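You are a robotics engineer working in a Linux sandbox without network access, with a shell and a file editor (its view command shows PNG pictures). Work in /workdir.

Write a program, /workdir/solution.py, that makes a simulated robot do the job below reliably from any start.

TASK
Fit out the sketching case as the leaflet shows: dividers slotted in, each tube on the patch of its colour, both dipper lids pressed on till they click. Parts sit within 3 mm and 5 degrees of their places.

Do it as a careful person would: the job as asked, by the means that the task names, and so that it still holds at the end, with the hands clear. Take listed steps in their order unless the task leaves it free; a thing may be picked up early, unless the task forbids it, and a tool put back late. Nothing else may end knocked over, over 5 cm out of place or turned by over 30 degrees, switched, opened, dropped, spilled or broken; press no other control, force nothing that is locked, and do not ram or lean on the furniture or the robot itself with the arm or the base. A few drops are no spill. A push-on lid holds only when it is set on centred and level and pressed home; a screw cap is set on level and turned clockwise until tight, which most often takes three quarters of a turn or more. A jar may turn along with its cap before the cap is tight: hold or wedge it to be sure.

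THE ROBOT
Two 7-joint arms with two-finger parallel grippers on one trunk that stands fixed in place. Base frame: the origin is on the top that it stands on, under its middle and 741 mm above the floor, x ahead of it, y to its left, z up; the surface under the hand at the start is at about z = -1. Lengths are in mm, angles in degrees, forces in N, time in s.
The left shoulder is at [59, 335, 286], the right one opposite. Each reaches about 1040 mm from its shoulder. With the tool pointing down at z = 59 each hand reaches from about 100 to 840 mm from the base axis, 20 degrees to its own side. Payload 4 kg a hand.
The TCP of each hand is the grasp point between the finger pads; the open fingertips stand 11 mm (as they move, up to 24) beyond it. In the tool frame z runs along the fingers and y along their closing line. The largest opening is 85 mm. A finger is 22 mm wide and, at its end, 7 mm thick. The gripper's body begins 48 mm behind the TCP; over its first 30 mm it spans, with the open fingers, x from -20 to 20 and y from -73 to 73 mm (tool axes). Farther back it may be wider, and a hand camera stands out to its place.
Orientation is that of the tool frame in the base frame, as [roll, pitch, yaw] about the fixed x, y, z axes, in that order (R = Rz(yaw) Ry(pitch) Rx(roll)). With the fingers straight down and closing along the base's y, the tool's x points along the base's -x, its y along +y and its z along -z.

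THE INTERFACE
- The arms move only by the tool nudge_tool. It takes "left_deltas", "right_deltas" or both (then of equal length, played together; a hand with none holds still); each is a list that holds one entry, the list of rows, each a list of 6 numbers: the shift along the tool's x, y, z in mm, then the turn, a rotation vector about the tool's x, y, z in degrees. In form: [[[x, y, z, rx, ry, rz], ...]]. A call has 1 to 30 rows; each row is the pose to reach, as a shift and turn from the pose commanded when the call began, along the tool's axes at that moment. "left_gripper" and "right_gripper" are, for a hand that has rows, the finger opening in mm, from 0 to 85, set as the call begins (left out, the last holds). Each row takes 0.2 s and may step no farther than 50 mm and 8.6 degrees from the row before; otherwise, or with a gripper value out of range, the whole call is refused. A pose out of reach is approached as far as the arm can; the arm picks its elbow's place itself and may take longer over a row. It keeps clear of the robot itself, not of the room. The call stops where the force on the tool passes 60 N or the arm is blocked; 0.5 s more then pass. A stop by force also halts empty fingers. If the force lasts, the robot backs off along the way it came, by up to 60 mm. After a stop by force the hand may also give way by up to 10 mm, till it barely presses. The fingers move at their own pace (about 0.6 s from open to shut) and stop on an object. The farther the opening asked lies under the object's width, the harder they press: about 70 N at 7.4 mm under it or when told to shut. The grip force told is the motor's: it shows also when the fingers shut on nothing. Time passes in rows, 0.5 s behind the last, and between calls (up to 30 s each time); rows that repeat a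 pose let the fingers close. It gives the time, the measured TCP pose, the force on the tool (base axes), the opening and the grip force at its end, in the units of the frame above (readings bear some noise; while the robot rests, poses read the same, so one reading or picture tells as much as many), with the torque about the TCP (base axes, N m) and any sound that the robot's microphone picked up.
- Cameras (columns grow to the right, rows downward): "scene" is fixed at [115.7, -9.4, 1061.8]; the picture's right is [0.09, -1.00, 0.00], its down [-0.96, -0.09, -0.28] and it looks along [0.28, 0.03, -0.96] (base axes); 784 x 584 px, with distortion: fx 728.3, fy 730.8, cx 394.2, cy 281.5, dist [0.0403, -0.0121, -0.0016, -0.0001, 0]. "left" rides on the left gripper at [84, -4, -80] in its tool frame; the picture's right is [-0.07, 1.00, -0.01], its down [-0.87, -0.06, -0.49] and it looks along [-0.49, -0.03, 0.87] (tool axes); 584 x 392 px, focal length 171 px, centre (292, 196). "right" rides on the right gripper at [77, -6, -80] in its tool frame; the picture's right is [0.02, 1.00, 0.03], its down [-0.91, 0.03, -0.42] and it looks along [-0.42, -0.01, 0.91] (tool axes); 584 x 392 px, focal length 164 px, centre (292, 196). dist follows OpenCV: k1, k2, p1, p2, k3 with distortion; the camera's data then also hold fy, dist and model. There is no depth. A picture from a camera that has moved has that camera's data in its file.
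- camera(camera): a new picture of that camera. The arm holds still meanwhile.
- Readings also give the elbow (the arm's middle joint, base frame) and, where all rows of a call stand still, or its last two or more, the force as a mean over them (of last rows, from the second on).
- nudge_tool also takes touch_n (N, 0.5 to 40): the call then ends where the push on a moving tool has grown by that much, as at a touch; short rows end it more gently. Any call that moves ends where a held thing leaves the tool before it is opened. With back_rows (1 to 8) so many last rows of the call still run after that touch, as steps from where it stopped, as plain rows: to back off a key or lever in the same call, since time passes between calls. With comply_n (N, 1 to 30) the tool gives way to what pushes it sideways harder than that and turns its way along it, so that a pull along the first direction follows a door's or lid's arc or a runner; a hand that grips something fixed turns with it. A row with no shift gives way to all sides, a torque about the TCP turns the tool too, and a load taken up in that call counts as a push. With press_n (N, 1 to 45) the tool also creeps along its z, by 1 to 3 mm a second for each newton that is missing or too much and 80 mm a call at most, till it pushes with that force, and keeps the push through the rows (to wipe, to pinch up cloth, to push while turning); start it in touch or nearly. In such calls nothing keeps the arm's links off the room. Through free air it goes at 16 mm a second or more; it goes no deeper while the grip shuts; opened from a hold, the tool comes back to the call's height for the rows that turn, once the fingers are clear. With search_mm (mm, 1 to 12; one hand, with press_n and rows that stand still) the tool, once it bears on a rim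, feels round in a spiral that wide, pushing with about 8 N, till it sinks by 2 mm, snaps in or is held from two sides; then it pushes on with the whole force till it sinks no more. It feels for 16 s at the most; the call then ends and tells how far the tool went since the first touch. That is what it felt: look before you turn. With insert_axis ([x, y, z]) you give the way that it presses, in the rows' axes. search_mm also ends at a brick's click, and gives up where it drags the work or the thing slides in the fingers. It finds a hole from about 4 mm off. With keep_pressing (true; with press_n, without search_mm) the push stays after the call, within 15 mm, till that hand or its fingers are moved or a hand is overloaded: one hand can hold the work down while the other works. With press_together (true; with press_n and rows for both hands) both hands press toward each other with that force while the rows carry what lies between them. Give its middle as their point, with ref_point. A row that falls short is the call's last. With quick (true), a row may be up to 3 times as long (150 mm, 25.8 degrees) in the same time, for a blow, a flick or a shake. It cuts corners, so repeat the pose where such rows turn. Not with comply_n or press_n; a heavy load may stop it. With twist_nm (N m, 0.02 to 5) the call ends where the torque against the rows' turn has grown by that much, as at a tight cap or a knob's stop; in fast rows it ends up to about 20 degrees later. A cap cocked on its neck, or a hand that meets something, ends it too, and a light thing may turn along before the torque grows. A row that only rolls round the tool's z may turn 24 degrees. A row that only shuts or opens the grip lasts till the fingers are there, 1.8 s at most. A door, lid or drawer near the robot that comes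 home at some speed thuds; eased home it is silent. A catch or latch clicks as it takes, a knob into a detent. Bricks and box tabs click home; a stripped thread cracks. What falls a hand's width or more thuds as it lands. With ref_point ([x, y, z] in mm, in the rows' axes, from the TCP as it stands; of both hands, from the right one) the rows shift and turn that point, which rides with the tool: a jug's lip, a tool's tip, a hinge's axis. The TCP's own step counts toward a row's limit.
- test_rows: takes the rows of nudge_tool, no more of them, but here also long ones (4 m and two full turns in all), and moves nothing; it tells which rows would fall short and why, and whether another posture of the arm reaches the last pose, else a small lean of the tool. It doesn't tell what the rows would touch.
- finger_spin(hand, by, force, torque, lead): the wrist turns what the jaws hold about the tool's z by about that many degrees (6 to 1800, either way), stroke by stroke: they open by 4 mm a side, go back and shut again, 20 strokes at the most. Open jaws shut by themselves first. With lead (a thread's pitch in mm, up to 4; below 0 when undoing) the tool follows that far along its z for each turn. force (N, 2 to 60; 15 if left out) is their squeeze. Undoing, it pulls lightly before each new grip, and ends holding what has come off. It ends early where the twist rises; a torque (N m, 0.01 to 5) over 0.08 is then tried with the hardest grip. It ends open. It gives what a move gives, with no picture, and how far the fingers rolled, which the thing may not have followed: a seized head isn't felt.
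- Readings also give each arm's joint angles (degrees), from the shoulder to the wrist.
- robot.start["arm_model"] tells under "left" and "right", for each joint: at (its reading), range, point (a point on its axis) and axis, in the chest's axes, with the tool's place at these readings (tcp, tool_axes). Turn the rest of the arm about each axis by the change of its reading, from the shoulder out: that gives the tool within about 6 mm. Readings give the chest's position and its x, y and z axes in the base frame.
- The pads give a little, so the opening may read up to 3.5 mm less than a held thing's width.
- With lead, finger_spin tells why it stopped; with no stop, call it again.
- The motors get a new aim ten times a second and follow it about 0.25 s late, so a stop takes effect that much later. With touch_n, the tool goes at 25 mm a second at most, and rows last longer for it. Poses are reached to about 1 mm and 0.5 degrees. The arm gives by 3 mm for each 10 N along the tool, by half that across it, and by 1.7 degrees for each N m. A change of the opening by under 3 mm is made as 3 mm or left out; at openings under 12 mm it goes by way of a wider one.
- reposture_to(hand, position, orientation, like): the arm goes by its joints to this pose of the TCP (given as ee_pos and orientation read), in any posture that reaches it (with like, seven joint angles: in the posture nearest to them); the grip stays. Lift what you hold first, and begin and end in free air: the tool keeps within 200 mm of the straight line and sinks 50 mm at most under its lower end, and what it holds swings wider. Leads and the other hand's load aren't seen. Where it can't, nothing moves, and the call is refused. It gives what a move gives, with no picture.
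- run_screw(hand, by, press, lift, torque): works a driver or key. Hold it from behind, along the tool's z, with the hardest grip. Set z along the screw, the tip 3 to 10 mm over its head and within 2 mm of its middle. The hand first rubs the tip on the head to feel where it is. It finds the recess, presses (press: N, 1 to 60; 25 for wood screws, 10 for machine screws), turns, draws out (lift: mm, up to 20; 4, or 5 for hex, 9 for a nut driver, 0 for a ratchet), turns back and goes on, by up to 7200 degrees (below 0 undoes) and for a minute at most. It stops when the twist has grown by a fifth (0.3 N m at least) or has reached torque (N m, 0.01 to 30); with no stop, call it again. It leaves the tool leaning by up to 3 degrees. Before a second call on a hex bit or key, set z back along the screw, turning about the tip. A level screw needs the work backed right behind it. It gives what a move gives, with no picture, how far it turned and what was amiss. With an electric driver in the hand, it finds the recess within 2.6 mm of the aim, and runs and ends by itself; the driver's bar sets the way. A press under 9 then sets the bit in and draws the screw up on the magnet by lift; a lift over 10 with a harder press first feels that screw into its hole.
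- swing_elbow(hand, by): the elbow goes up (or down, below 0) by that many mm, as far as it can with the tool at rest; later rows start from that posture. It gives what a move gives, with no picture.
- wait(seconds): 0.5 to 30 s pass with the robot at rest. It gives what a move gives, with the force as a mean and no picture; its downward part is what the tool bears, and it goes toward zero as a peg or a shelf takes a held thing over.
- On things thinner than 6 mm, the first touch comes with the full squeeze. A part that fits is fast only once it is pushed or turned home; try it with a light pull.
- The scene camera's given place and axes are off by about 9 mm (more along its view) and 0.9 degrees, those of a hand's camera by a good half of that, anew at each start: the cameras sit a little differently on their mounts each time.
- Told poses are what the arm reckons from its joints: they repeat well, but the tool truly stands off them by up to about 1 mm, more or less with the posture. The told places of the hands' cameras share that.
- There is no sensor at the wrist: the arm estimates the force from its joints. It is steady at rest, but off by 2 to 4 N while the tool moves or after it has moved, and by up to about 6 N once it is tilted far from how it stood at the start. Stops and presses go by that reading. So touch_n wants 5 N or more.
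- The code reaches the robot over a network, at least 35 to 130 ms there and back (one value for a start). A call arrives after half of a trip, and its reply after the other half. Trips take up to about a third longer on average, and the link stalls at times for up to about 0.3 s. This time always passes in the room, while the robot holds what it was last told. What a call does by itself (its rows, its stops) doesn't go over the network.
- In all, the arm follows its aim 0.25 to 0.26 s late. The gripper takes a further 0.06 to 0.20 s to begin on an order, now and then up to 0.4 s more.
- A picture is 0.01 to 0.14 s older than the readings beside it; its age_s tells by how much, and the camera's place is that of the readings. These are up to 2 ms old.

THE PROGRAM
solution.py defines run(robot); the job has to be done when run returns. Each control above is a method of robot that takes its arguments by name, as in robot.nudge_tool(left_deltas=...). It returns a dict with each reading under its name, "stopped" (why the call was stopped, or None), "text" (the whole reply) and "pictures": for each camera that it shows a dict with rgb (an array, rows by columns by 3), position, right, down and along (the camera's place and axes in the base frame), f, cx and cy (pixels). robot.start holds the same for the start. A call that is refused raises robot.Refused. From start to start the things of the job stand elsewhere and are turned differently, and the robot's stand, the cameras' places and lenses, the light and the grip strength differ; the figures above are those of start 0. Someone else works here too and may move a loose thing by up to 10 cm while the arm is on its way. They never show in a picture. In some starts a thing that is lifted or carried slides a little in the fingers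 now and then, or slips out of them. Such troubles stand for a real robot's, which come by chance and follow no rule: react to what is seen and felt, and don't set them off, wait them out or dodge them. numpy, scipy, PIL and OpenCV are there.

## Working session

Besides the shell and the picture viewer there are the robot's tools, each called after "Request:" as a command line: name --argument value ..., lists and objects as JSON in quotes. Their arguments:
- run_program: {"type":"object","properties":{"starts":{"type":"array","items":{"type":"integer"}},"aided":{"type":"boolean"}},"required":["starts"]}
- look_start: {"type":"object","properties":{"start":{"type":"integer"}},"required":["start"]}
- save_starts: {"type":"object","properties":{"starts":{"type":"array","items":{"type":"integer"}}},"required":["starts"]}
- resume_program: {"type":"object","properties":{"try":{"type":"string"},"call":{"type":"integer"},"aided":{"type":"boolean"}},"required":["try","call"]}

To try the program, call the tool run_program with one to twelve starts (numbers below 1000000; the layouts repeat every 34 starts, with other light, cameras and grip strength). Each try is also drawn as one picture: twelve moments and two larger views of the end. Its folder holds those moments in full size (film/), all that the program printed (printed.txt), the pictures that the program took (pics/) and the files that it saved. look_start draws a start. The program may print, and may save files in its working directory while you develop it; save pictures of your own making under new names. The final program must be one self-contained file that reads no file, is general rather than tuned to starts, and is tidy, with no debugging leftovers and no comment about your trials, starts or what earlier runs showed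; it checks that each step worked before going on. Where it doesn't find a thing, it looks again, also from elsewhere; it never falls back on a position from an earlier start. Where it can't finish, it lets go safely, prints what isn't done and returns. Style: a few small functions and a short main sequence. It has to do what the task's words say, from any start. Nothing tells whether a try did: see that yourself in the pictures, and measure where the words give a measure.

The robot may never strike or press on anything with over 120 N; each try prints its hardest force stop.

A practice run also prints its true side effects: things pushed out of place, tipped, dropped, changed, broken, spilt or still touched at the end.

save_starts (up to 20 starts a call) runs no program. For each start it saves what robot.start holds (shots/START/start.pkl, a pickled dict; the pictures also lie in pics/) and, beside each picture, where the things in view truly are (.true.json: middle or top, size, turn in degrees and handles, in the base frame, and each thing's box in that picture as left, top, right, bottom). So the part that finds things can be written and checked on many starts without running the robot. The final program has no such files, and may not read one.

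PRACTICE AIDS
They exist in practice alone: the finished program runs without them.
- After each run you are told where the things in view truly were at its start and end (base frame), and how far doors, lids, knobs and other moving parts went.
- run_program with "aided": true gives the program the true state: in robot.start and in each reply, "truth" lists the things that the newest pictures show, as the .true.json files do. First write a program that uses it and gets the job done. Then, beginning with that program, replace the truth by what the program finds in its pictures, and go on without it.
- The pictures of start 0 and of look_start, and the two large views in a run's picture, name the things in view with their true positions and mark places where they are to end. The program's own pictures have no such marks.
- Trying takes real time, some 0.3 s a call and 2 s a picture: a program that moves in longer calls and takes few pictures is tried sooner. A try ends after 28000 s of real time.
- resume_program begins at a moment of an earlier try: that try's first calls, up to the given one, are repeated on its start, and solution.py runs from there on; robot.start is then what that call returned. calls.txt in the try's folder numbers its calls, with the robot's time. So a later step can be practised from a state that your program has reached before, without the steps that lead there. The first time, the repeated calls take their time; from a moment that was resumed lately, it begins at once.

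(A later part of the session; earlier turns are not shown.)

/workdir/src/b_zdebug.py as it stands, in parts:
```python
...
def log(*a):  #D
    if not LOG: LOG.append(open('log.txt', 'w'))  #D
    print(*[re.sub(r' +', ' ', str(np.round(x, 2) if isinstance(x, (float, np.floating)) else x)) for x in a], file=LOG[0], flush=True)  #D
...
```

Request:
run_program --starts '[14,15,16,17,18,20,21,22,23,25,26,27]'

```text
start 14: the program crashed; ended at 200 s after 86 calls; force stops 0; side effects: none; picture: runs/016_start14/film.png
truly, at the start (base frame, mm): long divider middle [440.0, 143.0, 28.0], turned 174.0 degrees; long divider middle [444.0, 178.0, 28.0], turned 174.0 degrees; short divider middle [449.0, 217.0, 28.0], turned 174.0 degrees; short divider middle [453.0, 255.0, 28.0], turned 174.0 degrees; short divider middle [457.0, 292.0, 28.0], turned 174.0 degrees; short divider middle [461.0, 330.0, 28.0], turned -6.0 degrees; yellow gouache tube middle [437.0, -336.0, 22.0], turned -12.0 degrees; red gouache tube middle [519.0, -363.0, 22.0], turned 57.0 degrees; blue gouache tube middle [174.0, -391.0, 11.0], turned -124.0 degrees; green gouache tube middle [329.0, -325.0, 22.0], turned 163.0 degrees; white gouache tube middle [159.0, -193.0, 12.0], turned 12.0 degrees; water dipper middle [552.0, 20.0, 25.0], turned 153.0 degrees; travel brush middle [309.0, 278.0, 23.0], turned 84.0 degrees; water dipper middle [213.0, -303.0, 25.0], turned -178.0 degrees; travel brush middle [261.0, 283.0, 23.0], turned 84.0 degrees; round sponge middle [277.0, -333.0, 23.0]
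truly, at the end (base frame, mm): long divider middle [394.0, -19.0, 26.0], turned 83.0 degrees; long divider middle [444.0, 178.0, 28.0], turned 174.0 degrees; short divider middle [449.0, 217.0, 28.0], turned 174.0 degrees; short divider middle [453.0, 255.0, 28.0], turned 174.0 degrees; short divider middle [457.0, 292.0, 28.0], turned 174.0 degrees; short divider middle [461.0, 330.0, 28.0], turned -6.0 degrees; yellow gouache tube middle [437.0, -336.0, 22.0], turned -12.0 degrees; red gouache tube middle [519.0, -363.0, 22.0], turned 57.0 degrees; blue gouache tube middle [174.0, -391.0, 11.0], turned -124.0 degrees; green gouache tube middle [329.0, -325.0, 22.0], turned 163.0 degrees; white gouache tube middle [159.0, -193.0, 12.0], turned 12.0 degrees; water dipper middle [552.0, 20.0, 25.0], turned 153.0 degrees; travel brush middle [309.0, 278.0, 23.0], turned 84.0 degrees; water dipper middle [213.0, -303.0, 25.0], turned -178.0 degrees; travel brush middle [261.0, 283.0, 23.0], turned 84.0 degrees; round sponge middle [277.0, -333.0, 23.0]
Traceback (most recent call last):
  File "solution.py", line 1400, in run
    finish(bench)
    ~~~~~~^^^^^^^
  File "solution.py", line 1407, in finish
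    fill(bench, seat)
    ~~~~^^^^^^^^^^^^^
  File "solution.py", line 1388, in fill
    return settle(bench, arm, seat)
  File "solution.py", line 1350, in settle
    part = locate(bench, seat, views)
  File "solution.py", line 1294, in locate
    part = identify(seat.kind, pose, views, others)
  File "solution.py", line 648, in identify
    leans = [(0, 0, 0), *np.r_[ground.pose[:3, :2].T, -ground.pose[:3, :2].T] * min(20, 900 / kind.half[0])]
                               ^^^^^^^^^^^
AttributeError: 'NoneType' object has no attribute 'pose'

start 15: the program crashed; ended at 207 s after 86 calls; force stops 0; side effects: none; picture: runs/016_start15/film.png
truly, at the start (base frame, mm): long divider middle [391.0, 187.0, 23.0], turned 0.0 degrees; long divider middle [391.0, 225.0, 23.0], turned -180.0 degrees; short divider middle [391.0, 267.0, 23.0], turned 0.0 degrees; short divider middle [391.0, 308.0, 23.0], turned -180.0 degrees; short divider middle [391.0, 348.0, 23.0], turned -180.0 degrees; short divider middle [390.0, 389.0, 23.0], turned -180.0 degrees; yellow gouache tube middle [437.0, -328.0, 16.0], turned 84.0 degrees; red gouache tube middle [339.0, -317.0, 16.0], turned 20.0 degrees; blue gouache tube middle [177.0, -226.0, 16.0], turned 33.0 degrees; green gouache tube middle [207.0, -310.0, 16.0], turned -30.0 degrees; white gouache tube middle [283.0, -358.0, 16.0], turned 179.0 degrees; water dipper middle [184.0, -117.0, 19.0], turned 44.0 degrees; travel brush middle [235.0, 314.0, 17.0], turned 90.0 degrees; water dipper middle [398.0, -209.0, 19.0], turned -79.0 degrees; round sponge middle [503.0, -173.0, 17.0]; low-tack tape roll middle [555.0, -298.0, 9.0], turned -159.0 degrees
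truly, at the end (base frame, mm): long divider middle [363.0, 8.0, 21.0], turned 90.0 degrees; long divider middle [391.0, 225.0, 23.0], turned -180.0 degrees; short divider middle [391.0, 267.0, 23.0], turned 0.0 degrees; short divider middle [391.0, 308.0, 23.0], turned -180.0 degrees; short divider middle [391.0, 348.0, 23.0], turned -180.0 degrees; short divider middle [390.0, 389.0, 23.0], turned -180.0 degrees; yellow gouache tube middle [437.0, -328.0, 16.0], turned 84.0 degrees; red gouache tube middle [339.0, -317.0, 16.0], turned 20.0 degrees; blue gouache tube middle [177.0, -226.0, 16.0], turned 33.0 degrees; green gouache tube middle [207.0, -310.0, 16.0], turned -30.0 degrees; white gouache tube middle [283.0, -358.0, 16.0], turned 179.0 degrees; water dipper middle [184.0, -117.0, 19.0], turned 44.0 degrees; travel brush middle [235.0, 314.0, 17.0], turned 90.0 degrees; water dipper middle [398.0, -209.0, 19.0], turned -79.0 degrees; travel brush middle [183.0, 314.0, 18.0], turned -90.0 degrees; round sponge middle [503.0, -173.0, 17.0]
Traceback (most recent call last):
  File "solution.py", line 1400, in run
    finish(bench)
    ~~~~~~^^^^^^^
  File "solution.py", line 1407, in finish
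    fill(bench, seat)
    ~~~~^^^^^^^^^^^^^
  File "solution.py", line 1388, in fill
    return settle(bench, arm, seat)
  File "solution.py", line 1350, in settle
    part = locate(bench, seat, views)
  File "solution.py", line 1294, in locate
    part = identify(seat.kind, pose, views, others)
  File "solution.py", line 648, in identify
    leans = [(0, 0, 0), *np.r_[ground.pose[:3, :2].T, -ground.pose[:3, :2].T] * min(20, 900 / kind.half[0])]
                               ^^^^^^^^^^^
AttributeError: 'NoneType' object has no attribute 'pose'

start 16: the program crashed; ended at 192 s after 86 calls; force stops 0; side effects: none; picture: runs/016_start16/film.png
truly, at the start (base frame, mm): long divider middle [485.0, 125.0, 21.0], turned -6.0 degrees; long divider middle [489.0, 161.0, 21.0], turned 174.0 degrees; short divider middle [493.0, 201.0, 21.0], turned -6.0 degrees; short divider middle [497.0, 240.0, 21.0], turned -6.0 degrees; short divider middle [502.0, 279.0, 21.0], turned -6.0 degrees; short divider middle [506.0, 318.0, 21.0], turned 174.0 degrees; yellow gouache tube middle [243.0, -313.0, 14.0], turned -169.0 degrees; red gouache tube middle [445.0, -361.0, 14.0], turned -162.0 degrees; blue gouache tube middle [188.0, -18.0, 3.0], turned 167.0 degrees; green gouache tube middle [544.0, -394.0, 14.0], turned 139.0 degrees; white gouache tube middle [387.0, -345.0, 14.0], turned 0.0 degrees; water dipper middle [506.0, -276.0, 18.0], turned -179.0 degrees; travel brush middle [348.0, 263.0, 16.0], turned 84.0 degrees; water dipper middle [266.0, -401.0, 18.0], turned 173.0 degrees; travel brush middle [299.0, 268.0, 16.0], turned 84.0 degrees; round sponge middle [305.0, -339.0, 15.0]
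truly, at the end (base frame, mm): long divider middle [439.0, -43.0, 19.0], turned -96.0 degrees; long divider middle [489.0, 161.0, 21.0], turned 174.0 degrees; short divider middle [493.0, 201.0, 21.0], turned -6.0 degrees; short divider middle [497.0, 240.0, 21.0], turned -6.0 degrees; short divider middle [502.0, 279.0, 21.0], turned -6.0 degrees; short divider middle [506.0, 318.0, 21.0], turned 174.0 degrees; yellow gouache tube middle [243.0, -313.0, 14.0], turned -169.0 degrees; red gouache tube middle [445.0, -361.0, 14.0], turned -162.0 degrees; blue gouache tube middle [188.0, -18.0, 3.0], turned 167.0 degrees; green gouache tube middle [544.0, -394.0, 14.0], turned 139.0 degrees; white gouache tube middle [387.0, -345.0, 14.0], turned 0.0 degrees; water dipper middle [506.0, -276.0, 18.0], turned -179.0 degrees; water dipper middle [266.0, -401.0, 18.0], turned 173.0 degrees; round sponge middle [305.0, -339.0, 15.0]; low-tack tape roll middle [601.0, -9.0, 13.0], turned -105.0 degrees; travel soap middle [313.0, -264.0, 14.0], turned 86.0 degrees
Traceback (most recent call last):
  File "solution.py", line 1400, in run
    finish(bench)
    ~~~~~~^^^^^^^
  File "solution.py", line 1407, in finish
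    fill(bench, seat)
    ~~~~^^^^^^^^^^^^^
  File "solution.py", line 1388, in fill
    return settle(bench, arm, seat)
  File "solution.py", line 1350, in settle
    part = locate(bench, seat, views)
  File "solution.py", line 1294, in locate
    part = identify(seat.kind, pose, views, others)
  File "solution.py", line 648, in identify
    leans = [(0, 0, 0), *np.r_[ground.pose[:3, :2].T, -ground.pose[:3, :2].T] * min(20, 900 / kind.half[0])]
                               ^^^^^^^^^^^
AttributeError: 'NoneType' object has no attribute 'pose'

start 17: the program crashed; ended at 197 s after 88 calls; force stops 0; side effects: none; picture: runs/016_start17/film.png
truly, at the start (base frame, mm): long divider middle [460.0, 189.0, 22.0], turned 1.0 degrees; long divider middle [460.0, 224.0, 22.0], turned 1.0 degrees; short divider middle [459.0, 263.0, 22.0], turned -179.0 degrees; short divider middle [459.0, 301.0, 22.0], turned -179.0 degrees; short divider middle [458.0, 339.0, 22.0], turned 1.0 degrees; short divider middle [447.0, 377.0, 22.0], turned -180.0 degrees; yellow gouache tube middle [437.0, -290.0, 15.0], turned 4.0 degrees; red gouache tube middle [611.0, -275.0, 13.0], turned 136.0 degrees; blue gouache tube middle [232.0, -307.0, 9.0], turned 52.0 degrees; green gouache tube middle [496.0, -283.0, 15.0], turned 156.0 degrees; white gouache tube middle [329.0, -315.0, 15.0], turned 157.0 degrees; water dipper middle [474.0, -202.0, 18.0], turned -173.0 degrees; travel brush middle [313.0, 306.0, 16.0], turned 91.0 degrees; water dipper middle [387.0, -208.0, 18.0], turned 55.0 degrees; travel brush middle [264.0, 305.0, 17.0], turned -89.0 degrees; round sponge middle [228.0, -95.0, 10.0]
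truly, at the end (base frame, mm): long divider middle [436.0, 22.0, 20.0], turned -89.0 degrees; long divider middle [460.0, 224.0, 22.0], turned 1.0 degrees; short divider middle [459.0, 263.0, 22.0], turned -179.0 degrees; short divider middle [459.0, 301.0, 22.0], turned -179.0 degrees; short divider middle [458.0, 339.0, 22.0], turned 1.0 degrees; short divider middle [447.0, 377.0, 22.0], turned -180.0 degrees; yellow gouache tube middle [437.0, -290.0, 15.0], turned 4.0 degrees; red gouache tube middle [611.0, -275.0, 13.0], turned 136.0 degrees; blue gouache tube middle [232.0, -307.0, 9.0], turned 52.0 degrees; green gouache tube middle [496.0, -283.0, 15.0], turned 156.0 degrees; white gouache tube middle [329.0, -315.0, 15.0], turned 157.0 degrees; water dipper middle [474.0, -202.0, 18.0], turned -173.0 degrees; travel brush middle [313.0, 306.0, 16.0], turned 91.0 degrees; water dipper middle [387.0, -208.0, 18.0], turned 55.0 degrees; travel brush middle [264.0, 305.0, 17.0], turned -89.0 degrees; round sponge middle [228.0, -95.0, 10.0]
Traceback (most recent call last):
  File "solution.py", line 1400, in run
    finish(bench)
    ~~~~~~^^^^^^^
  File "solution.py", line 1407, in finish
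    fill(bench, seat)
    ~~~~^^^^^^^^^^^^^
  File "solution.py", line 1388, in fill
    return settle(bench, arm, seat)
  File "solution.py", line 1350, in settle
    part = locate(bench, seat, views)
  File "solution.py", line 1294, in locate
    part = identify(seat.kind, pose, views, others)
  File "solution.py", line 648, in identify
    leans = [(0, 0, 0), *np.r_[ground.pose[:3, :2].T, -ground.pose[:3, :2].T] * min(20, 900 / kind.half[0])]
                               ^^^^^^^^^^^
AttributeError: 'NoneType' object has no attribute 'pose'

start 18: the program crashed; ended at 202 s after 89 calls; force stops 0; side effects: none; picture: runs/016_start18/film.png
truly, at the start (base frame, mm): long divider middle [474.0, 193.0, 26.0], turned 178.0 degrees; long divider middle [476.0, 230.0, 26.0], turned 178.0 degrees; short divider middle [478.0, 270.0, 26.0], turned -2.0 degrees; short divider middle [479.0, 310.0, 26.0], turned 178.0 degrees; short divider middle [481.0, 350.0, 26.0], turned -2.0 degrees; short divider middle [483.0, 390.0, 26.0], turned 178.0 degrees; yellow gouache tube middle [502.0, -263.0, 19.0], turned 36.0 degrees; red gouache tube middle [616.0, -276.0, 13.0], turned 33.0 degrees; blue gouache tube middle [205.0, -262.0, 15.0], turned -87.0 degrees; green gouache tube middle [413.0, -290.0, 19.0], turned -87.0 degrees; white gouache tube middle [336.0, -344.0, 19.0], turned 12.0 degrees; water dipper middle [564.0, -356.0, 23.0], turned 64.0 degrees; travel brush middle [327.0, 324.0, 21.0], turned 88.0 degrees; water dipper middle [282.0, -180.0, 23.0], turned 104.0 degrees; travel brush middle [277.0, 326.0, 21.0], turned -92.0 degrees; round sponge middle [471.0, -176.0, 20.0]
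truly, at the end (base frame, mm): long divider middle [439.0, 20.0, 24.0], turned 88.0 degrees; long divider middle [476.0, 230.0, 26.0], turned 178.0 degrees; short divider middle [478.0, 270.0, 26.0], turned -2.0 degrees; short divider middle [479.0, 310.0, 26.0], turned 178.0 degrees; short divider middle [481.0, 350.0, 26.0], turned -2.0 degrees; short divider middle [483.0, 390.0, 26.0], turned 178.0 degrees; yellow gouache tube middle [502.0, -263.0, 19.0], turned 36.0 degrees; red gouache tube middle [616.0, -276.0, 13.0], turned 33.0 degrees; blue gouache tube middle [205.0, -262.0, 15.0], turned -87.0 degrees; green gouache tube middle [413.0, -290.0, 19.0], turned -87.0 degrees; white gouache tube middle [336.0, -344.0, 19.0], turned 12.0 degrees; water dipper middle [564.0, -356.0, 23.0], turned 64.0 degrees; travel brush middle [327.0, 324.0, 21.0], turned 88.0 degrees; water dipper middle [282.0, -180.0, 23.0], turned 104.0 degrees; travel brush middle [277.0, 326.0, 21.0], turned -92.0 degrees; round sponge middle [471.0, -176.0, 20.0]
Traceback (most recent call last):
  File "solution.py", line 1400, in run
    finish(bench)
    ~~~~~~^^^^^^^
  File "solution.py", line 1407, in finish
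    fill(bench, seat)
    ~~~~^^^^^^^^^^^^^
  File "solution.py", line 1388, in fill
    return settle(bench, arm, seat)
  File "solution.py", line 1350, in settle
    part = locate(bench, seat, views)
  File "solution.py", line 1294, in locate
    part = identify(seat.kind, pose, views, others)
  File "solution.py", line 648, in identify
    leans = [(0, 0, 0), *np.r_[ground.pose[:3, :2].T, -ground.pose[:3, :2].T] * min(20, 900 / kind.half[0])]
                               ^^^^^^^^^^^
AttributeError: 'NoneType' object has no attribute 'pose'

start 20: the program crashed; ended at 636 s after 319 calls; force stops 0; side effects: sb red on the floor; sb short2 is still touched; picture: runs/016_start20/film.png
truly, at the start (base frame, mm): long divider middle [496.0, 165.0, 26.0], turned 175.0 degrees; long divider middle [499.0, 202.0, 26.0], turned 175.0 degrees; short divider middle [502.0, 244.0, 26.0], turned 175.0 degrees; short divider middle [505.0, 284.0, 26.0], turned -5.0 degrees; short divider middle [509.0, 325.0, 26.0], turned 175.0 degrees; short divider middle [512.0, 365.0, 26.0], turned 175.0 degrees; yellow gouache tube middle [556.0, -344.0, 19.0], turned -15.0 degrees; red gouache tube middle [401.0, -354.0, 19.0], turned -151.0 degrees; blue gouache tube middle [326.0, -317.0, 19.0], turned -19.0 degrees; green gouache tube middle [465.0, -363.0, 19.0], turned -156.0 degrees; white gouache tube middle [231.0, -302.0, 19.0], turned 77.0 degrees; water dipper middle [529.0, -239.0, 23.0], turned 146.0 degrees; travel brush middle [351.0, 304.0, 21.0], turned 85.0 degrees; water dipper middle [232.0, -231.0, 23.0], turned -70.0 degrees; travel brush middle [299.0, 308.0, 21.0], turned -95.0 degrees; round sponge middle [442.0, -204.0, 20.0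]
truly, at the end (base frame, mm): long divider middle [435.0, -203.0, 30.0], turned 67.0 degrees; long divider middle [482.0, -253.0, 30.0], turned -135.0 degrees; short divider middle [344.0, -231.0, 39.0], turned 52.0 degrees; short divider middle [483.0, -237.0, 33.0], turned 88.0 degrees; short divider middle [472.0, -96.0, 70.0], turned -5.0 degrees; short divider middle [512.0, 365.0, 26.0], turned 175.0 degrees; yellow gouache tube middle [556.0, -344.0, 19.0], turned -15.0 degrees; blue gouache tube middle [308.0, -352.0, 19.0], turned 4.0 degrees; green gouache tube middle [444.0, -403.0, 16.0], turned 54.0 degrees; white gouache tube middle [231.0, -302.0, 19.0], turned 77.0 degrees; water dipper middle [497.0, -403.0, 23.0], turned -143.0 degrees; travel brush middle [351.0, 304.0, 21.0], turned 85.0 degrees; water dipper middle [213.0, -226.0, 17.0], turned -80.0 degrees; travel brush middle [299.0, 308.0, 21.0], turned -95.0 degrees; round sponge middle [382.0, -368.0, 20.0]; low-tack tape roll middle [251.0, -251.0, 18.0], turned -12.0 degrees
long divider: stopped (left hand): the held thing left the tool; the commanded pose is now the measured one
long divider: it does not go down into its seat
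long divider: it lies otherwise than it did
long divider: it is no longer there
long divider: neither hand can take it
long divider: neither hand can take it
short divider: the case is not where it was
short divider: the case is not where it was
short divider: stopped in row 3 (left hand): the held thing left the tool; the commanded pose is now the measured one
short divider: stopped in row 3 (left hand): the held thing left the tool; the commanded pose is now the measured one
short divider: the case is not where it was
Traceback (most recent call last):
  File "solution.py", line 1386, in fill
    place(bench, arm, seat.on_base())
    ~~~~~^^^^^^^^^^^^^^^^^^^^^^^^^^^^
  File "solution.py", line 1268, in place
    arm.move(above(bench, aim(bench, arm, target), arm.held, WALL_TOP * bench.scale + 7))
                          ~~~^^^^^^^^^^^^^^^^^^^^
  File "solution.py", line 1234, in aim
    bench.follow_case([view], [check_hold(arm, view)])
    ~~~~~~~~~~~~~~~~~^^^^^^^^^^^^^^^^^^^^^^^^^^^^^^^^^
  File "solution.py", line 1030, in follow_case
    raise Trouble('the case is not where it was')
<run_path>.Trouble: the case is not where it was

During handling of the above exception, another exception occurred:

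Traceback (most recent call last):
  File "solution.py", line 1400, in run
    finish(bench)
    ~~~~~~^^^^^^^
  File "solution.py", line 1407, in finish
    fill(bench, seat)
    ~~~~^^^^^^^^^^^^^
  File "solution.py", line 1393, in fill
    if any(arm.held for arm in bench.arms): raise Trouble('stuck')  #D
                                            ^^^^^^^^^^^^^^^^^^^^^^
<run_path>.Trouble: stuck

start 21: the program crashed; ended at 187 s after 88 calls; force stops 0; side effects: none; picture: runs/016_start21/film.png
truly, at the start (base frame, mm): long divider middle [490.0, 187.0, 24.0], turned 178.0 degrees; long divider middle [491.0, 222.0, 24.0], turned 178.0 degrees; short divider middle [492.0, 261.0, 24.0], turned 178.0 degrees; short divider middle [493.0, 299.0, 24.0], turned -2.0 degrees; short divider middle [494.0, 337.0, 24.0], turned 178.0 degrees; short divider middle [495.0, 375.0, 24.0], turned 178.0 degrees; yellow gouache tube middle [512.0, -374.0, 7.0], turned -77.0 degrees; red gouache tube middle [633.0, -319.0, 13.0], turned 68.0 degrees; blue gouache tube middle [237.0, -253.0, 13.0], turned -78.0 degrees; green gouache tube middle [632.0, -239.0, 13.0], turned -93.0 degrees; white gouache tube middle [396.0, -319.0, 18.0], turned -149.0 degrees; water dipper middle [572.0, -185.0, 21.0], turned 143.0 degrees; travel brush middle [348.0, 309.0, 19.0], turned -92.0 degrees; water dipper middle [535.0, -230.0, 21.0], turned 35.0 degrees; travel brush middle [299.0, 311.0, 19.0], turned 88.0 degrees; round sponge middle [247.0, -351.0, 14.0]
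truly, at the end (base frame, mm): long divider middle [458.0, 21.0, 22.0], turned 88.0 degrees; long divider middle [491.0, 222.0, 24.0], turned 178.0 degrees; short divider middle [492.0, 261.0, 24.0], turned 178.0 degrees; short divider middle [493.0, 299.0, 24.0], turned -2.0 degrees; short divider middle [494.0, 337.0, 24.0], turned 178.0 degrees; short divider middle [495.0, 375.0, 24.0], turned 178.0 degrees; yellow gouache tube middle [512.0, -374.0, 7.0], turned -77.0 degrees; red gouache tube middle [633.0, -319.0, 13.0], turned 68.0 degrees; blue gouache tube middle [237.0, -253.0, 13.0], turned -78.0 degrees; green gouache tube middle [632.0, -239.0, 13.0], turned -93.0 degrees; white gouache tube middle [396.0, -319.0, 18.0], turned -149.0 degrees; water dipper middle [572.0, -185.0, 21.0], turned 143.0 degrees; travel brush middle [348.0, 309.0, 19.0], turned -92.0 degrees; water dipper middle [535.0, -230.0, 21.0], turned 35.0 degrees; travel brush middle [299.0, 311.0, 19.0], turned 88.0 degrees; round sponge middle [247.0, -351.0, 14.0]
Traceback (most recent call last):
  File "solution.py", line 1400, in run
    finish(bench)
    ~~~~~~^^^^^^^
  File "solution.py", line 1407, in finish
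    fill(bench, seat)
    ~~~~^^^^^^^^^^^^^
  File "solution.py", line 1388, in fill
    return settle(bench, arm, seat)
  File "solution.py", line 1350, in settle
    part = locate(bench, seat, views)
  File "solution.py", line 1294, in locate
    part = identify(seat.kind, pose, views, others)
  File "solution.py", line 648, in identify
    leans = [(0, 0, 0), *np.r_[ground.pose[:3, :2].T, -ground.pose[:3, :2].T] * min(20, 900 / kind.half[0])]
                               ^^^^^^^^^^^
AttributeError: 'NoneType' object has no attribute 'pose'

start 22: the program crashed; ended at 194 s after 91 calls; force stops 0; side effects: none; picture: runs/016_start22/film.png
truly, at the start (base frame, mm): long divider middle [467.0, 214.0, 23.0], turned -179.0 degrees; long divider middle [467.0, 249.0, 23.0], turned -179.0 degrees; short divider middle [466.0, 288.0, 23.0], turned 1.0 degrees; short divider middle [465.0, 326.0, 23.0], turned 1.0 degrees; short divider middle [464.0, 364.0, 23.0], turned 1.0 degrees; short divider middle [463.0, 402.0, 23.0], turned -179.0 degrees; yellow gouache tube middle [235.0, -169.0, 5.0], turned -169.0 degrees; red gouache tube middle [635.0, -312.0, 5.0], turned -13.0 degrees; blue gouache tube middle [251.0, -324.0, 14.0], turned -51.0 degrees; green gouache tube middle [228.0, -61.0, 7.0], turned 159.0 degrees; white gouache tube middle [355.0, -283.0, 16.0], turned -106.0 degrees; water dipper middle [469.0, -239.0, 19.0], turned -49.0 degrees; travel brush middle [320.0, 330.0, 17.0], turned 91.0 degrees; water dipper middle [548.0, -129.0, 19.0], turned -34.0 degrees; travel brush middle [272.0, 329.0, 17.0], turned 91.0 degrees; round sponge middle [505.0, -188.0, 17.0]
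truly, at the end (base frame, mm): long divider middle [444.0, 48.0, 21.0], turned 91.0 degrees; long divider middle [467.0, 249.0, 23.0], turned -179.0 degrees; short divider middle [466.0, 288.0, 23.0], turned 1.0 degrees; short divider middle [465.0, 326.0, 23.0], turned 1.0 degrees; short divider middle [464.0, 364.0, 23.0], turned 1.0 degrees; short divider middle [463.0, 402.0, 23.0], turned -179.0 degrees; yellow gouache tube middle [235.0, -169.0, 5.0], turned -169.0 degrees; red gouache tube middle [635.0, -312.0, 5.0], turned -13.0 degrees; blue gouache tube middle [251.0, -324.0, 14.0], turned -51.0 degrees; green gouache tube middle [228.0, -61.0, 7.0], turned 159.0 degrees; white gouache tube middle [355.0, -283.0, 16.0], turned -106.0 degrees; water dipper middle [469.0, -239.0, 19.0], turned -49.0 degrees; travel brush middle [320.0, 330.0, 17.0], turned 91.0 degrees; water dipper middle [548.0, -129.0, 19.0], turned -34.0 degrees; travel brush middle [272.0, 329.0, 17.0], turned 91.0 degrees; round sponge middle [505.0, -188.0, 17.0]
Traceback (most recent call last):
  File "solution.py", line 1400, in run
    finish(bench)
    ~~~~~~^^^^^^^
  File "solution.py", line 1407, in finish
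    fill(bench, seat)
    ~~~~^^^^^^^^^^^^^
  File "solution.py", line 1388, in fill
    return settle(bench, arm, seat)
  File "solution.py", line 1350, in settle
    part = locate(bench, seat, views)
  File "solution.py", line 1294, in locate
    part = identify(seat.kind, pose, views, others)
  File "solution.py", line 648, in identify
    leans = [(0, 0, 0), *np.r_[ground.pose[:3, :2].T, -ground.pose[:3, :2].T] * min(20, 900 / kind.half[0])]
                               ^^^^^^^^^^^
AttributeError: 'NoneType' object has no attribute 'pose'

start 23: the program crashed; ended at 189 s after 89 calls; force stops 0; side effects: none; picture: runs/016_start23/film.png
truly, at the start (base frame, mm): long divider middle [451.0, 242.0, 22.0], turned -175.0 degrees; long divider middle [448.0, 278.0, 22.0], turned -175.0 degrees; short divider middle [445.0, 318.0, 22.0], turned 5.0 degrees; short divider middle [442.0, 356.0, 22.0], turned -175.0 degrees; short divider middle [438.0, 395.0, 22.0], turned -175.0 degrees; short divider middle [435.0, 433.0, 22.0], turned -175.0 degrees; yellow gouache tube middle [530.0, -269.0, 16.0], turned 160.0 degrees; red gouache tube middle [656.0, -277.0, 10.0], turned 137.0 degrees; blue gouache tube middle [251.0, -300.0, 5.0], turned 177.0 degrees; green gouache tube middle [438.0, -261.0, 16.0], turned -11.0 degrees; white gouache tube middle [305.0, -124.0, 16.0], turned -152.0 degrees; water dipper middle [493.0, -115.0, 19.0], turned 3.0 degrees; travel brush middle [294.0, 350.0, 17.0], turned 95.0 degrees; water dipper middle [644.0, -169.0, 8.0], turned -2.0 degrees; travel brush middle [245.0, 346.0, 17.0], turned -85.0 degrees; round sponge middle [276.0, -202.0, 17.0]
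truly, at the end (base frame, mm): long divider middle [438.0, 71.0, 20.0], turned 95.0 degrees; long divider middle [448.0, 278.0, 22.0], turned -175.0 degrees; short divider middle [445.0, 318.0, 22.0], turned 5.0 degrees; short divider middle [442.0, 356.0, 22.0], turned -175.0 degrees; short divider middle [438.0, 395.0, 22.0], turned -175.0 degrees; short divider middle [435.0, 433.0, 22.0], turned -175.0 degrees; yellow gouache tube middle [530.0, -269.0, 16.0], turned 160.0 degrees; red gouache tube middle [656.0, -277.0, 10.0], turned 137.0 degrees; blue gouache tube middle [251.0, -300.0, 5.0], turned 177.0 degrees; green gouache tube middle [438.0, -261.0, 16.0], turned -11.0 degrees; white gouache tube middle [305.0, -124.0, 16.0], turned -152.0 degrees; water dipper middle [493.0, -115.0, 19.0], turned 3.0 degrees; travel brush middle [294.0, 350.0, 17.0], turned 95.0 degrees; water dipper middle [644.0, -169.0, 8.0], turned -2.0 degrees; travel brush middle [245.0, 346.0, 17.0], turned -85.0 degrees; round sponge middle [276.0, -202.0, 17.0]
Traceback (most recent call last):
  File "solution.py", line 1400, in run
    finish(bench)
    ~~~~~~^^^^^^^
  File "solution.py", line 1407, in finish
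    fill(bench, seat)
    ~~~~^^^^^^^^^^^^^
  File "solution.py", line 1388, in fill
    return settle(bench, arm, seat)
  File "solution.py", line 1350, in settle
    part = locate(bench, seat, views)
  File "solution.py", line 1294, in locate
    part = identify(seat.kind, pose, views, others)
  File "solution.py", line 648, in identify
    leans = [(0, 0, 0), *np.r_[ground.pose[:3, :2].T, -ground.pose[:3, :2].T] * min(20, 900 / kind.half[0])]
                               ^^^^^^^^^^^
AttributeError: 'NoneType' object has no attribute 'pose'

start 25: the program crashed; ended at 192 s after 87 calls; force stops 0; side effects: none; picture: runs/016_start25/film.png
truly, at the start (base frame, mm): long divider middle [505.0, 207.0, 29.0], turned -178.0 degrees; long divider middle [504.0, 244.0, 29.0], turned -178.0 degrees; short divider middle [502.0, 284.0, 29.0], turned -178.0 degrees; short divider middle [500.0, 323.0, 29.0], turned -178.0 degrees; short divider middle [499.0, 362.0, 29.0], turned 2.0 degrees; short divider middle [497.0, 402.0, 29.0], turned -178.0 degrees; yellow gouache tube middle [555.0, -270.0, 22.0], turned 131.0 degrees; red gouache tube middle [649.0, -281.0, 22.0], turned 22.0 degrees; blue gouache tube middle [267.0, -319.0, 12.0], turned 156.0 degrees; green gouache tube middle [462.0, -299.0, 22.0], turned -179.0 degrees; white gouache tube middle [412.0, -293.0, 22.0], turned -8.0 degrees; water dipper middle [259.0, 11.0, 14.0], turned -72.0 degrees; travel brush middle [349.0, 323.0, 24.0], turned 92.0 degrees; water dipper middle [589.0, -152.0, 26.0], turned 41.0 degrees; travel brush middle [300.0, 321.0, 24.0], turned 92.0 degrees; round sponge middle [496.0, -164.0, 23.0]
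truly, at the end (base frame, mm): long divider middle [484.0, 33.0, 27.0], turned -87.0 degrees; long divider middle [504.0, 244.0, 29.0], turned -178.0 degrees; short divider middle [502.0, 284.0, 29.0], turned -178.0 degrees; short divider middle [500.0, 323.0, 29.0], turned -178.0 degrees; short divider middle [499.0, 362.0, 29.0], turned 2.0 degrees; short divider middle [497.0, 402.0, 29.0], turned -178.0 degrees; yellow gouache tube middle [555.0, -270.0, 22.0], turned 131.0 degrees; red gouache tube middle [649.0, -281.0, 22.0], turned 22.0 degrees; blue gouache tube middle [267.0, -319.0, 12.0], turned 156.0 degrees; green gouache tube middle [462.0, -299.0, 22.0], turned -179.0 degrees; white gouache tube middle [412.0, -293.0, 22.0], turned -8.0 degrees; water dipper middle [259.0, 11.0, 14.0], turned -72.0 degrees; travel brush middle [349.0, 323.0, 24.0], turned 92.0 degrees; water dipper middle [589.0, -152.0, 26.0], turned 41.0 degrees; travel brush middle [300.0, 321.0, 24.0], turned 92.0 degrees; round sponge middle [496.0, -164.0, 23.0]
Traceback (most recent call last):
  File "solution.py", line 1400, in run
    finish(bench)
    ~~~~~~^^^^^^^
  File "solution.py", line 1407, in finish
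    fill(bench, seat)
    ~~~~^^^^^^^^^^^^^
  File "solution.py", line 1388, in fill
    return settle(bench, arm, seat)
  File "solution.py", line 1350, in settle
    part = locate(bench, seat, views)
  File "solution.py", line 1294, in locate
    part = identify(seat.kind, pose, views, others)
  File "solution.py", line 648, in identify
    leans = [(0, 0, 0), *np.r_[ground.pose[:3, :2].T, -ground.pose[:3, :2].T] * min(20, 900 / kind.half[0])]
                               ^^^^^^^^^^^
AttributeError: 'NoneType' object has no attribute 'pose'

start 26: the program crashed; ended at 221 s after 113 calls; force stops 0; side effects: sb long0 is still touched; picture: runs/016_start26/film.png
truly, at the start (base frame, mm): long divider middle [538.0, 211.0, 25.0], turned 3.0 degrees; long divider middle [536.0, 248.0, 25.0], turned -177.0 degrees; short divider middle [535.0, 288.0, 25.0], turned -177.0 degrees; short divider middle [533.0, 328.0, 25.0], turned -177.0 degrees; short divider middle [531.0, 367.0, 25.0], turned -177.0 degrees; short divider middle [545.0, 407.0, 25.0], turned -177.0 degrees; yellow gouache tube middle [512.0, -227.0, 18.0], turned -27.0 degrees; red gouache tube middle [572.0, -304.0, 18.0], turned -44.0 degrees; blue gouache tube middle [310.0, -305.0, 7.0], turned -178.0 degrees; green gouache tube middle [427.0, -316.0, 18.0], turned 120.0 degrees; white gouache tube middle [654.0, -270.0, 18.0], turned 1.0 degrees; water dipper middle [695.0, -282.0, 22.0], turned -69.0 degrees; travel brush middle [381.0, 328.0, 20.0], turned 93.0 degrees; water dipper middle [673.0, 16.0, 22.0], turned -156.0 degrees; travel brush middle [331.0, 326.0, 20.0], turned 93.0 degrees; round sponge middle [420.0, -231.0, 19.0]
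truly, at the end (base frame, mm): long divider middle [517.0, 45.0, 75.0], turned -88.0 degrees; long divider middle [536.0, 248.0, 25.0], turned -177.0 degrees; short divider middle [535.0, 288.0, 25.0], turned -177.0 degrees; short divider middle [533.0, 328.0, 25.0], turned -177.0 degrees; short divider middle [531.0, 367.0, 25.0], turned -177.0 degrees; short divider middle [545.0, 408.0, 25.0], turned -177.0 degrees; yellow gouache tube middle [512.0, -227.0, 18.0], turned -27.0 degrees; red gouache tube middle [572.0, -304.0, 18.0], turned -44.0 degrees; blue gouache tube middle [310.0, -305.0, 7.0], turned -178.0 degrees; green gouache tube middle [427.0, -316.0, 18.0], turned 120.0 degrees; white gouache tube middle [654.0, -270.0, 18.0], turned 1.0 degrees; water dipper middle [695.0, -282.0, 22.0], turned -69.0 degrees; travel brush middle [381.0, 328.0, 20.0], turned 93.0 degrees; water dipper middle [673.0, 16.0, 22.0], turned -156.0 degrees; travel brush middle [331.0, 326.0, 20.0], turned 93.0 degrees; round sponge middle [420.0, -231.0, 19.0]
long divider: it does not go down into its seat
Traceback (most recent call last):
  File "solution.py", line 1386, in fill
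    place(bench, arm, seat.on_base())
    ~~~~~^^^^^^^^^^^^^^^^^^^^^^^^^^^^
  File "solution.py", line 1276, in place
    raise Trouble('it does not go down into its seat')
<run_path>.Trouble: it does not go down into its seat

During handling of the above exception, another exception occurred:

Traceback (most recent call last):
  File "solution.py", line 1400, in run
    finish(bench)
    ~~~~~~^^^^^^^
  File "solution.py", line 1407, in finish
    fill(bench, seat)
    ~~~~^^^^^^^^^^^^^
  File "solution.py", line 1393, in fill
    if any(arm.held for arm in bench.arms): raise Trouble('stuck')  #D
                                            ^^^^^^^^^^^^^^^^^^^^^^
<run_path>.Trouble: stuck

start 27: the program crashed; ended at 191 s after 87 calls; force stops 0; side effects: none; picture: runs/016_start27/film.png
truly, at the start (base frame, mm): long divider middle [526.0, 131.0, 22.0], turned 175.0 degrees; long divider middle [528.0, 166.0, 22.0], turned 175.0 degrees; short divider middle [532.0, 204.0, 22.0], turned -5.0 degrees; short divider middle [535.0, 242.0, 22.0], turned -5.0 degrees; short divider middle [538.0, 280.0, 22.0], turned -5.0 degrees; short divider middle [541.0, 318.0, 22.0], turned 175.0 degrees; yellow gouache tube middle [279.0, -362.0, 15.0], turned 50.0 degrees; red gouache tube middle [646.0, -390.0, 4.0], turned -8.0 degrees; blue gouache tube middle [422.0, -365.0, 15.0], turned -67.0 degrees; green gouache tube middle [509.0, -366.0, 15.0], turned 140.0 degrees; white gouache tube middle [355.0, -282.0, 15.0], turned 107.0 degrees; water dipper middle [522.0, -273.0, 19.0], turned 138.0 degrees; travel brush middle [390.0, 260.0, 17.0], turned 85.0 degrees; water dipper middle [595.0, -353.0, 19.0], turned -174.0 degrees; travel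 brush middle [342.0, 264.0, 17.0], turned -95.0 degrees; round sponge middle [638.0, -129.0, 16.0]
truly, at the end (base frame, mm): long divider middle [486.0, -34.0, 20.0], turned -94.0 degrees; long divider middle [528.0, 166.0, 22.0], turned 175.0 degrees; short divider middle [532.0, 204.0, 22.0], turned -5.0 degrees; short divider middle [535.0, 242.0, 22.0], turned -5.0 degrees; short divider middle [538.0, 280.0, 22.0], turned -5.0 degrees; short divider middle [541.0, 318.0, 22.0], turned 175.0 degrees; yellow gouache tube middle [279.0, -362.0, 15.0], turned 50.0 degrees; red gouache tube middle [646.0, -390.0, 4.0], turned -8.0 degrees; blue gouache tube middle [422.0, -365.0, 15.0], turned -67.0 degrees; green gouache tube middle [509.0, -366.0, 15.0], turned 140.0 degrees; white gouache tube middle [355.0, -282.0, 15.0], turned 107.0 degrees; water dipper middle [522.0, -273.0, 19.0], turned 138.0 degrees; travel brush middle [390.0, 260.0, 17.0], turned 85.0 degrees; water dipper middle [595.0, -353.0, 19.0], turned -174.0 degrees; travel brush middle [342.0, 264.0, 17.0], turned -95.0 degrees; round sponge middle [638.0, -129.0, 16.0]
Traceback (most recent call last):
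  File "solution.py", line 1400, in run
    finish(bench)
    ~~~~~~^^^^^^^
  File "solution.py", line 1407, in finish
    fill(bench, seat)
    ~~~~^^^^^^^^^^^^^
  File "solution.py", line 1388, in fill
    return settle(bench, arm, seat)
  File "solution.py", line 1350, in settle
    part = locate(bench, seat, views)
  File "solution.py", line 1294, in locate
    part = identify(seat.kind, pose, views, others)
  File "solution.py", line 648, in identify
    leans = [(0, 0, 0), *np.r_[ground.pose[:3, :2].T, -ground.pose[:3, :2].T] * min(20, 900 / kind.half[0])]
                               ^^^^^^^^^^^
AttributeError: 'NoneType' object has no attribute 'pose'
```

```bash
cd /workdir && cat > lg.sh <<'E'
#!/bin/bash
# lg.sh RUN FROM-PATTERN NLINES : compact log
sed -n "/$2/,\$p" runs/$1/log.txt | head -${3:-30} | sed -E 's/ M \[[^]]*\]//; s/ J \[[^]]*\]//; s/ t [0-9.]+//; s/\((left|right) hand\): //; s/the force on the tool changed by/touch/; s/([0-9]\.[0-9])[0-9]([] ])/\1\2/g' | cut -c1-${4:-170}
E
chmod +x lg.sh; sed -i 's/; s\/(\[0-9\]\\.\[0-9\])\[0-9\](\[\] \])\/\\1\\2\/g/; \/^ *\\. \/s\/([0-9]\\.[0-9])[0-9]\/\\1\/g/' lg.sh; ./lg.sh 016_start20 gripped 42; echo;  ./lg.sh 016_start26 gripped 24
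```

```text
gripped long divider -0.03 46.4
 . 73 l [ 31.5 178.6 48.0] az -0.1 [-1. 0.] F [-2.3 0. -2.9] w 3.9 46.9  
 . 74 l [ 31.5 178.8 87.7] az -0.1 [-1. 0.] F [-2.1 -0.1 -2.1] w 3.9 46.8  
 . 75 picture
hold [-0. -0.5 -0.03 -0.02 0.01 -0.01] 0.73 slid [ 0.73 -0.5 -3.59 -0.02 -5.09 -0.03] 0.78 w -0.03 46.8
 . 76 l [ 3.6 3.9 82.1] az -88.0 [0.0 0.2 ] F [-1.1 0.4 -0.9] w 0.0 40.6 stopped the held thing left the tool; the commanded pose is now the measured one 
TROUBLE long divider stopped the held thing left the tool; the commanded pose is now the measured one
 . 77 picture
hold [ 0.07 0.12 0.01 -0.02 -0.02 0.11] 0.08 slid [ 6.91 0.64 -0.48 -0.11 -2.7 0.7 ] 0.21 w -3.93 40.6
SLID
 . 78 l [-67.5 310.3 320.1] az 1.4 [-0.1 -0.2] F [-0.8 -1.5 -0.1] w 0.0 40.9  
 . 79 r [ -15.0 -399.8 320.6] az 1.6 [-0. 0.1] F [ 0.1 1.2 -1.4] w 85.1 0.2  
 . 80 r [-100.6 -67.2 129.9] az 1.5 [-0.2 -0.0] F [ 1.4 0.7 -0.4] w 85.1 0.0  
 . 81 picture
 . 82 r [-100.8 73.1 129.3] az 1.5 [-0.3 -0.0] F [0.4 1.4 0.9] w 85.1 0.1  
 . 83 picture
 . 84 r [ 19.1 72.3 129.3] az 1.4 [-0.1 0.1] F [-0.5 1.3 -1.4] w 85.1 0.1  
 . 85 picture
 . 86 r [ 19.5 -67.1 130.3] az 1.4 [ 0. -0.1] F [ 0.3 1.6 -0.7] w 85.1 0.0  
 . 87 picture
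 not long divider [ 29.6 212.1 7.4] yaw 176.1 tilt [10.9 1.4] support 0.10
 not long divider [-61.1 202.2 10.1] yaw 179.5 tilt [13.6 -0.6] support 0.09
 . 88 r [ 19.2 -67.4 129.8] az 1.5 [-0.1 -0. ] F [ 0.4 1.4 -1. ] w 85.1 0.0  
 . 89 r [ 160. -106.7 114.9] az 89.9 [-0.1 0. ] F [-0.1 2.3 -0.8] w 85.1 0.1  
 . 90 picture
 . 91 r [ 166.7 -241.2 114.8] az 60.2 [ 0.1 -0.1] F [-0.7 2. 0. ] w 85.1 0.0  
 . 92 picture
 . 93 r [ 190. -377.1 114.6] az 89.9 [ 0.2 -0.1] F [ 0.3 1.9 -0.4] w 85.1 0.0  
 . 94 picture
 . 95 r [ 59.3 -376.9 114.8] az 89.9 [ 0.1 -0.1] F [-0.1 2.4 -0.4] w 85.1 0.0  
 . 96 picture
 . 97 r [ 60.5 -246.4 115.2] az 89.9 [-0. -0.] F [-0.3 1.2 0. ] w 85.1 0.1  
 . 98 picture
 . 99 r [ -70.2 -246.6 115.5] az 89.9 [ 0.1 -0.2] F [ 0. 1.8 -1.2] w 85.1 0.1  
 . 100 picture
 . 101 r [ -69.9 -377.2 114.7] az 89.9 [ 0.2 -0.1] F [ 1.1 0.8 -0.9] w 85.1 0.1  
 . 102 picture
 . 103 r [-149.4 -333.0 114.3] az 150.0 [ 0.2 -0.1] F [0.8 0.1 0. ] w 85.1 0.0  
 . 104 picture
 . 105 r [-176.4 -220.7 114.2] az 120.1 [ 0.0 -0.0] F [ 0.8 0.7 -1.2] w 85.1 0.1  
 . 106 picture
 . 107 r [-190.0 -96.9 115.2] az 90.2 [-0.1 -0.1] F [0.4 1.1 0.1] w 85.1 0.1  

gripped long divider 0.18 63.8
 . 74 l [ 29.9 173. 47.0] az 0.3 [ 0. -0.3] F [ 1.8 1.5 -1.3] w 4.0 63.4  
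 . 75 l [ 30.1 172.7 88.3] az 0.2 [ 0. -0.3] F [-0.6 1. -2.1] w 4.0 63.2  
 . 76 picture
hold [ 0.21 -0.23 -0.09 0.03 0.15 0.13] 0.83 slid [-7.14 -0.22 0.1 0.05 0.99 0.12] 0.85 w 0.18 63.2
 . 77 l [ 0.7 0.1 83.0] az -90.1 [-0.1 0. ] F [ 1.5 1.5 -0.4] w 4.0 63.6  
 . 78 picture
hold [ 0.17 0.22 -0.07 -0.01 0.13 0.08] 0.53 slid [ 7.16 0.01 -0.9 0.01 4.14 0.09] 0.66 w 0.18 63.6
case [-0.08 0.14 0.01 -0.01 -0. -0. ] support 0.69
 . 79 l [ 0.8 0.4 68.8] az -90.1 [-0.6 0.2] F [-0.4 1.1 -0.6] w 4.0 63.2  
 . 80 picture
hold [ 0.27 0. -0.06 0.03 0.12 -0.1 ] 0.54 slid [ 7.3 -0.23 -0.7 0.02 4.43 -0.09] 0.69 w 0.18 63.2
SLID
case [-0.1 -0.12 -0.17 -0. -0.01 -0.01] support 0.75
 . 81 l [ 1.5 9.2 70.2] az -90.0 [-4.3 -0.3] F [1.3 0.3 1.5] w 3.6 63.6  
 . 82 l [ 1.8 10.0 63.7] az -90.0 [-3.8 -0.5] F [0.5 1.6 1.5] w 3.6 63.1 stopped in row 1 touch  
sway 0 [ 2.02 -0.92 -30.82 0.48 -1.01 -0.05]
 . 83 l [ 0.7 9.5 59.2] az -90.3 [-4.2 -0.4] F [1.9 2.6 3.9] w 4.0 63.7  
 . 84 l [ 0.6 9.5 59.0] az -90.3 [-4.2 -0.4] F [1.5 2.5 3.7] w 4.0 63.9  
 . 85 l [ 1.2 9.2 62.5] az -90.0 [-4.8 -0.2] F [-0.6 1.1 -2. ] w 4.0 63.6  
 . 86 l [ 1.2 8.8 54.5] az -90.1 [-4.6 -0.2] F [ 1. 2.4 -0.3] w 4.0 63.2 stopped in row 7 touch  
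sway 1 [ 2.42 -0.26 -21.55 0.27 -0.21 0.04]
 . 87 l [ 0.4 9.4 52.2] az -90.3 [-4.5 -0.2] F [ 0.4 -1.7 2.6] w 4.0 63.5  
 . 88 l [-0.6 10.5 50.9] az -90.2 [-4.7 -0.1] F [ 1.5 0.3 -0.1] w 4.0 64.0  
```

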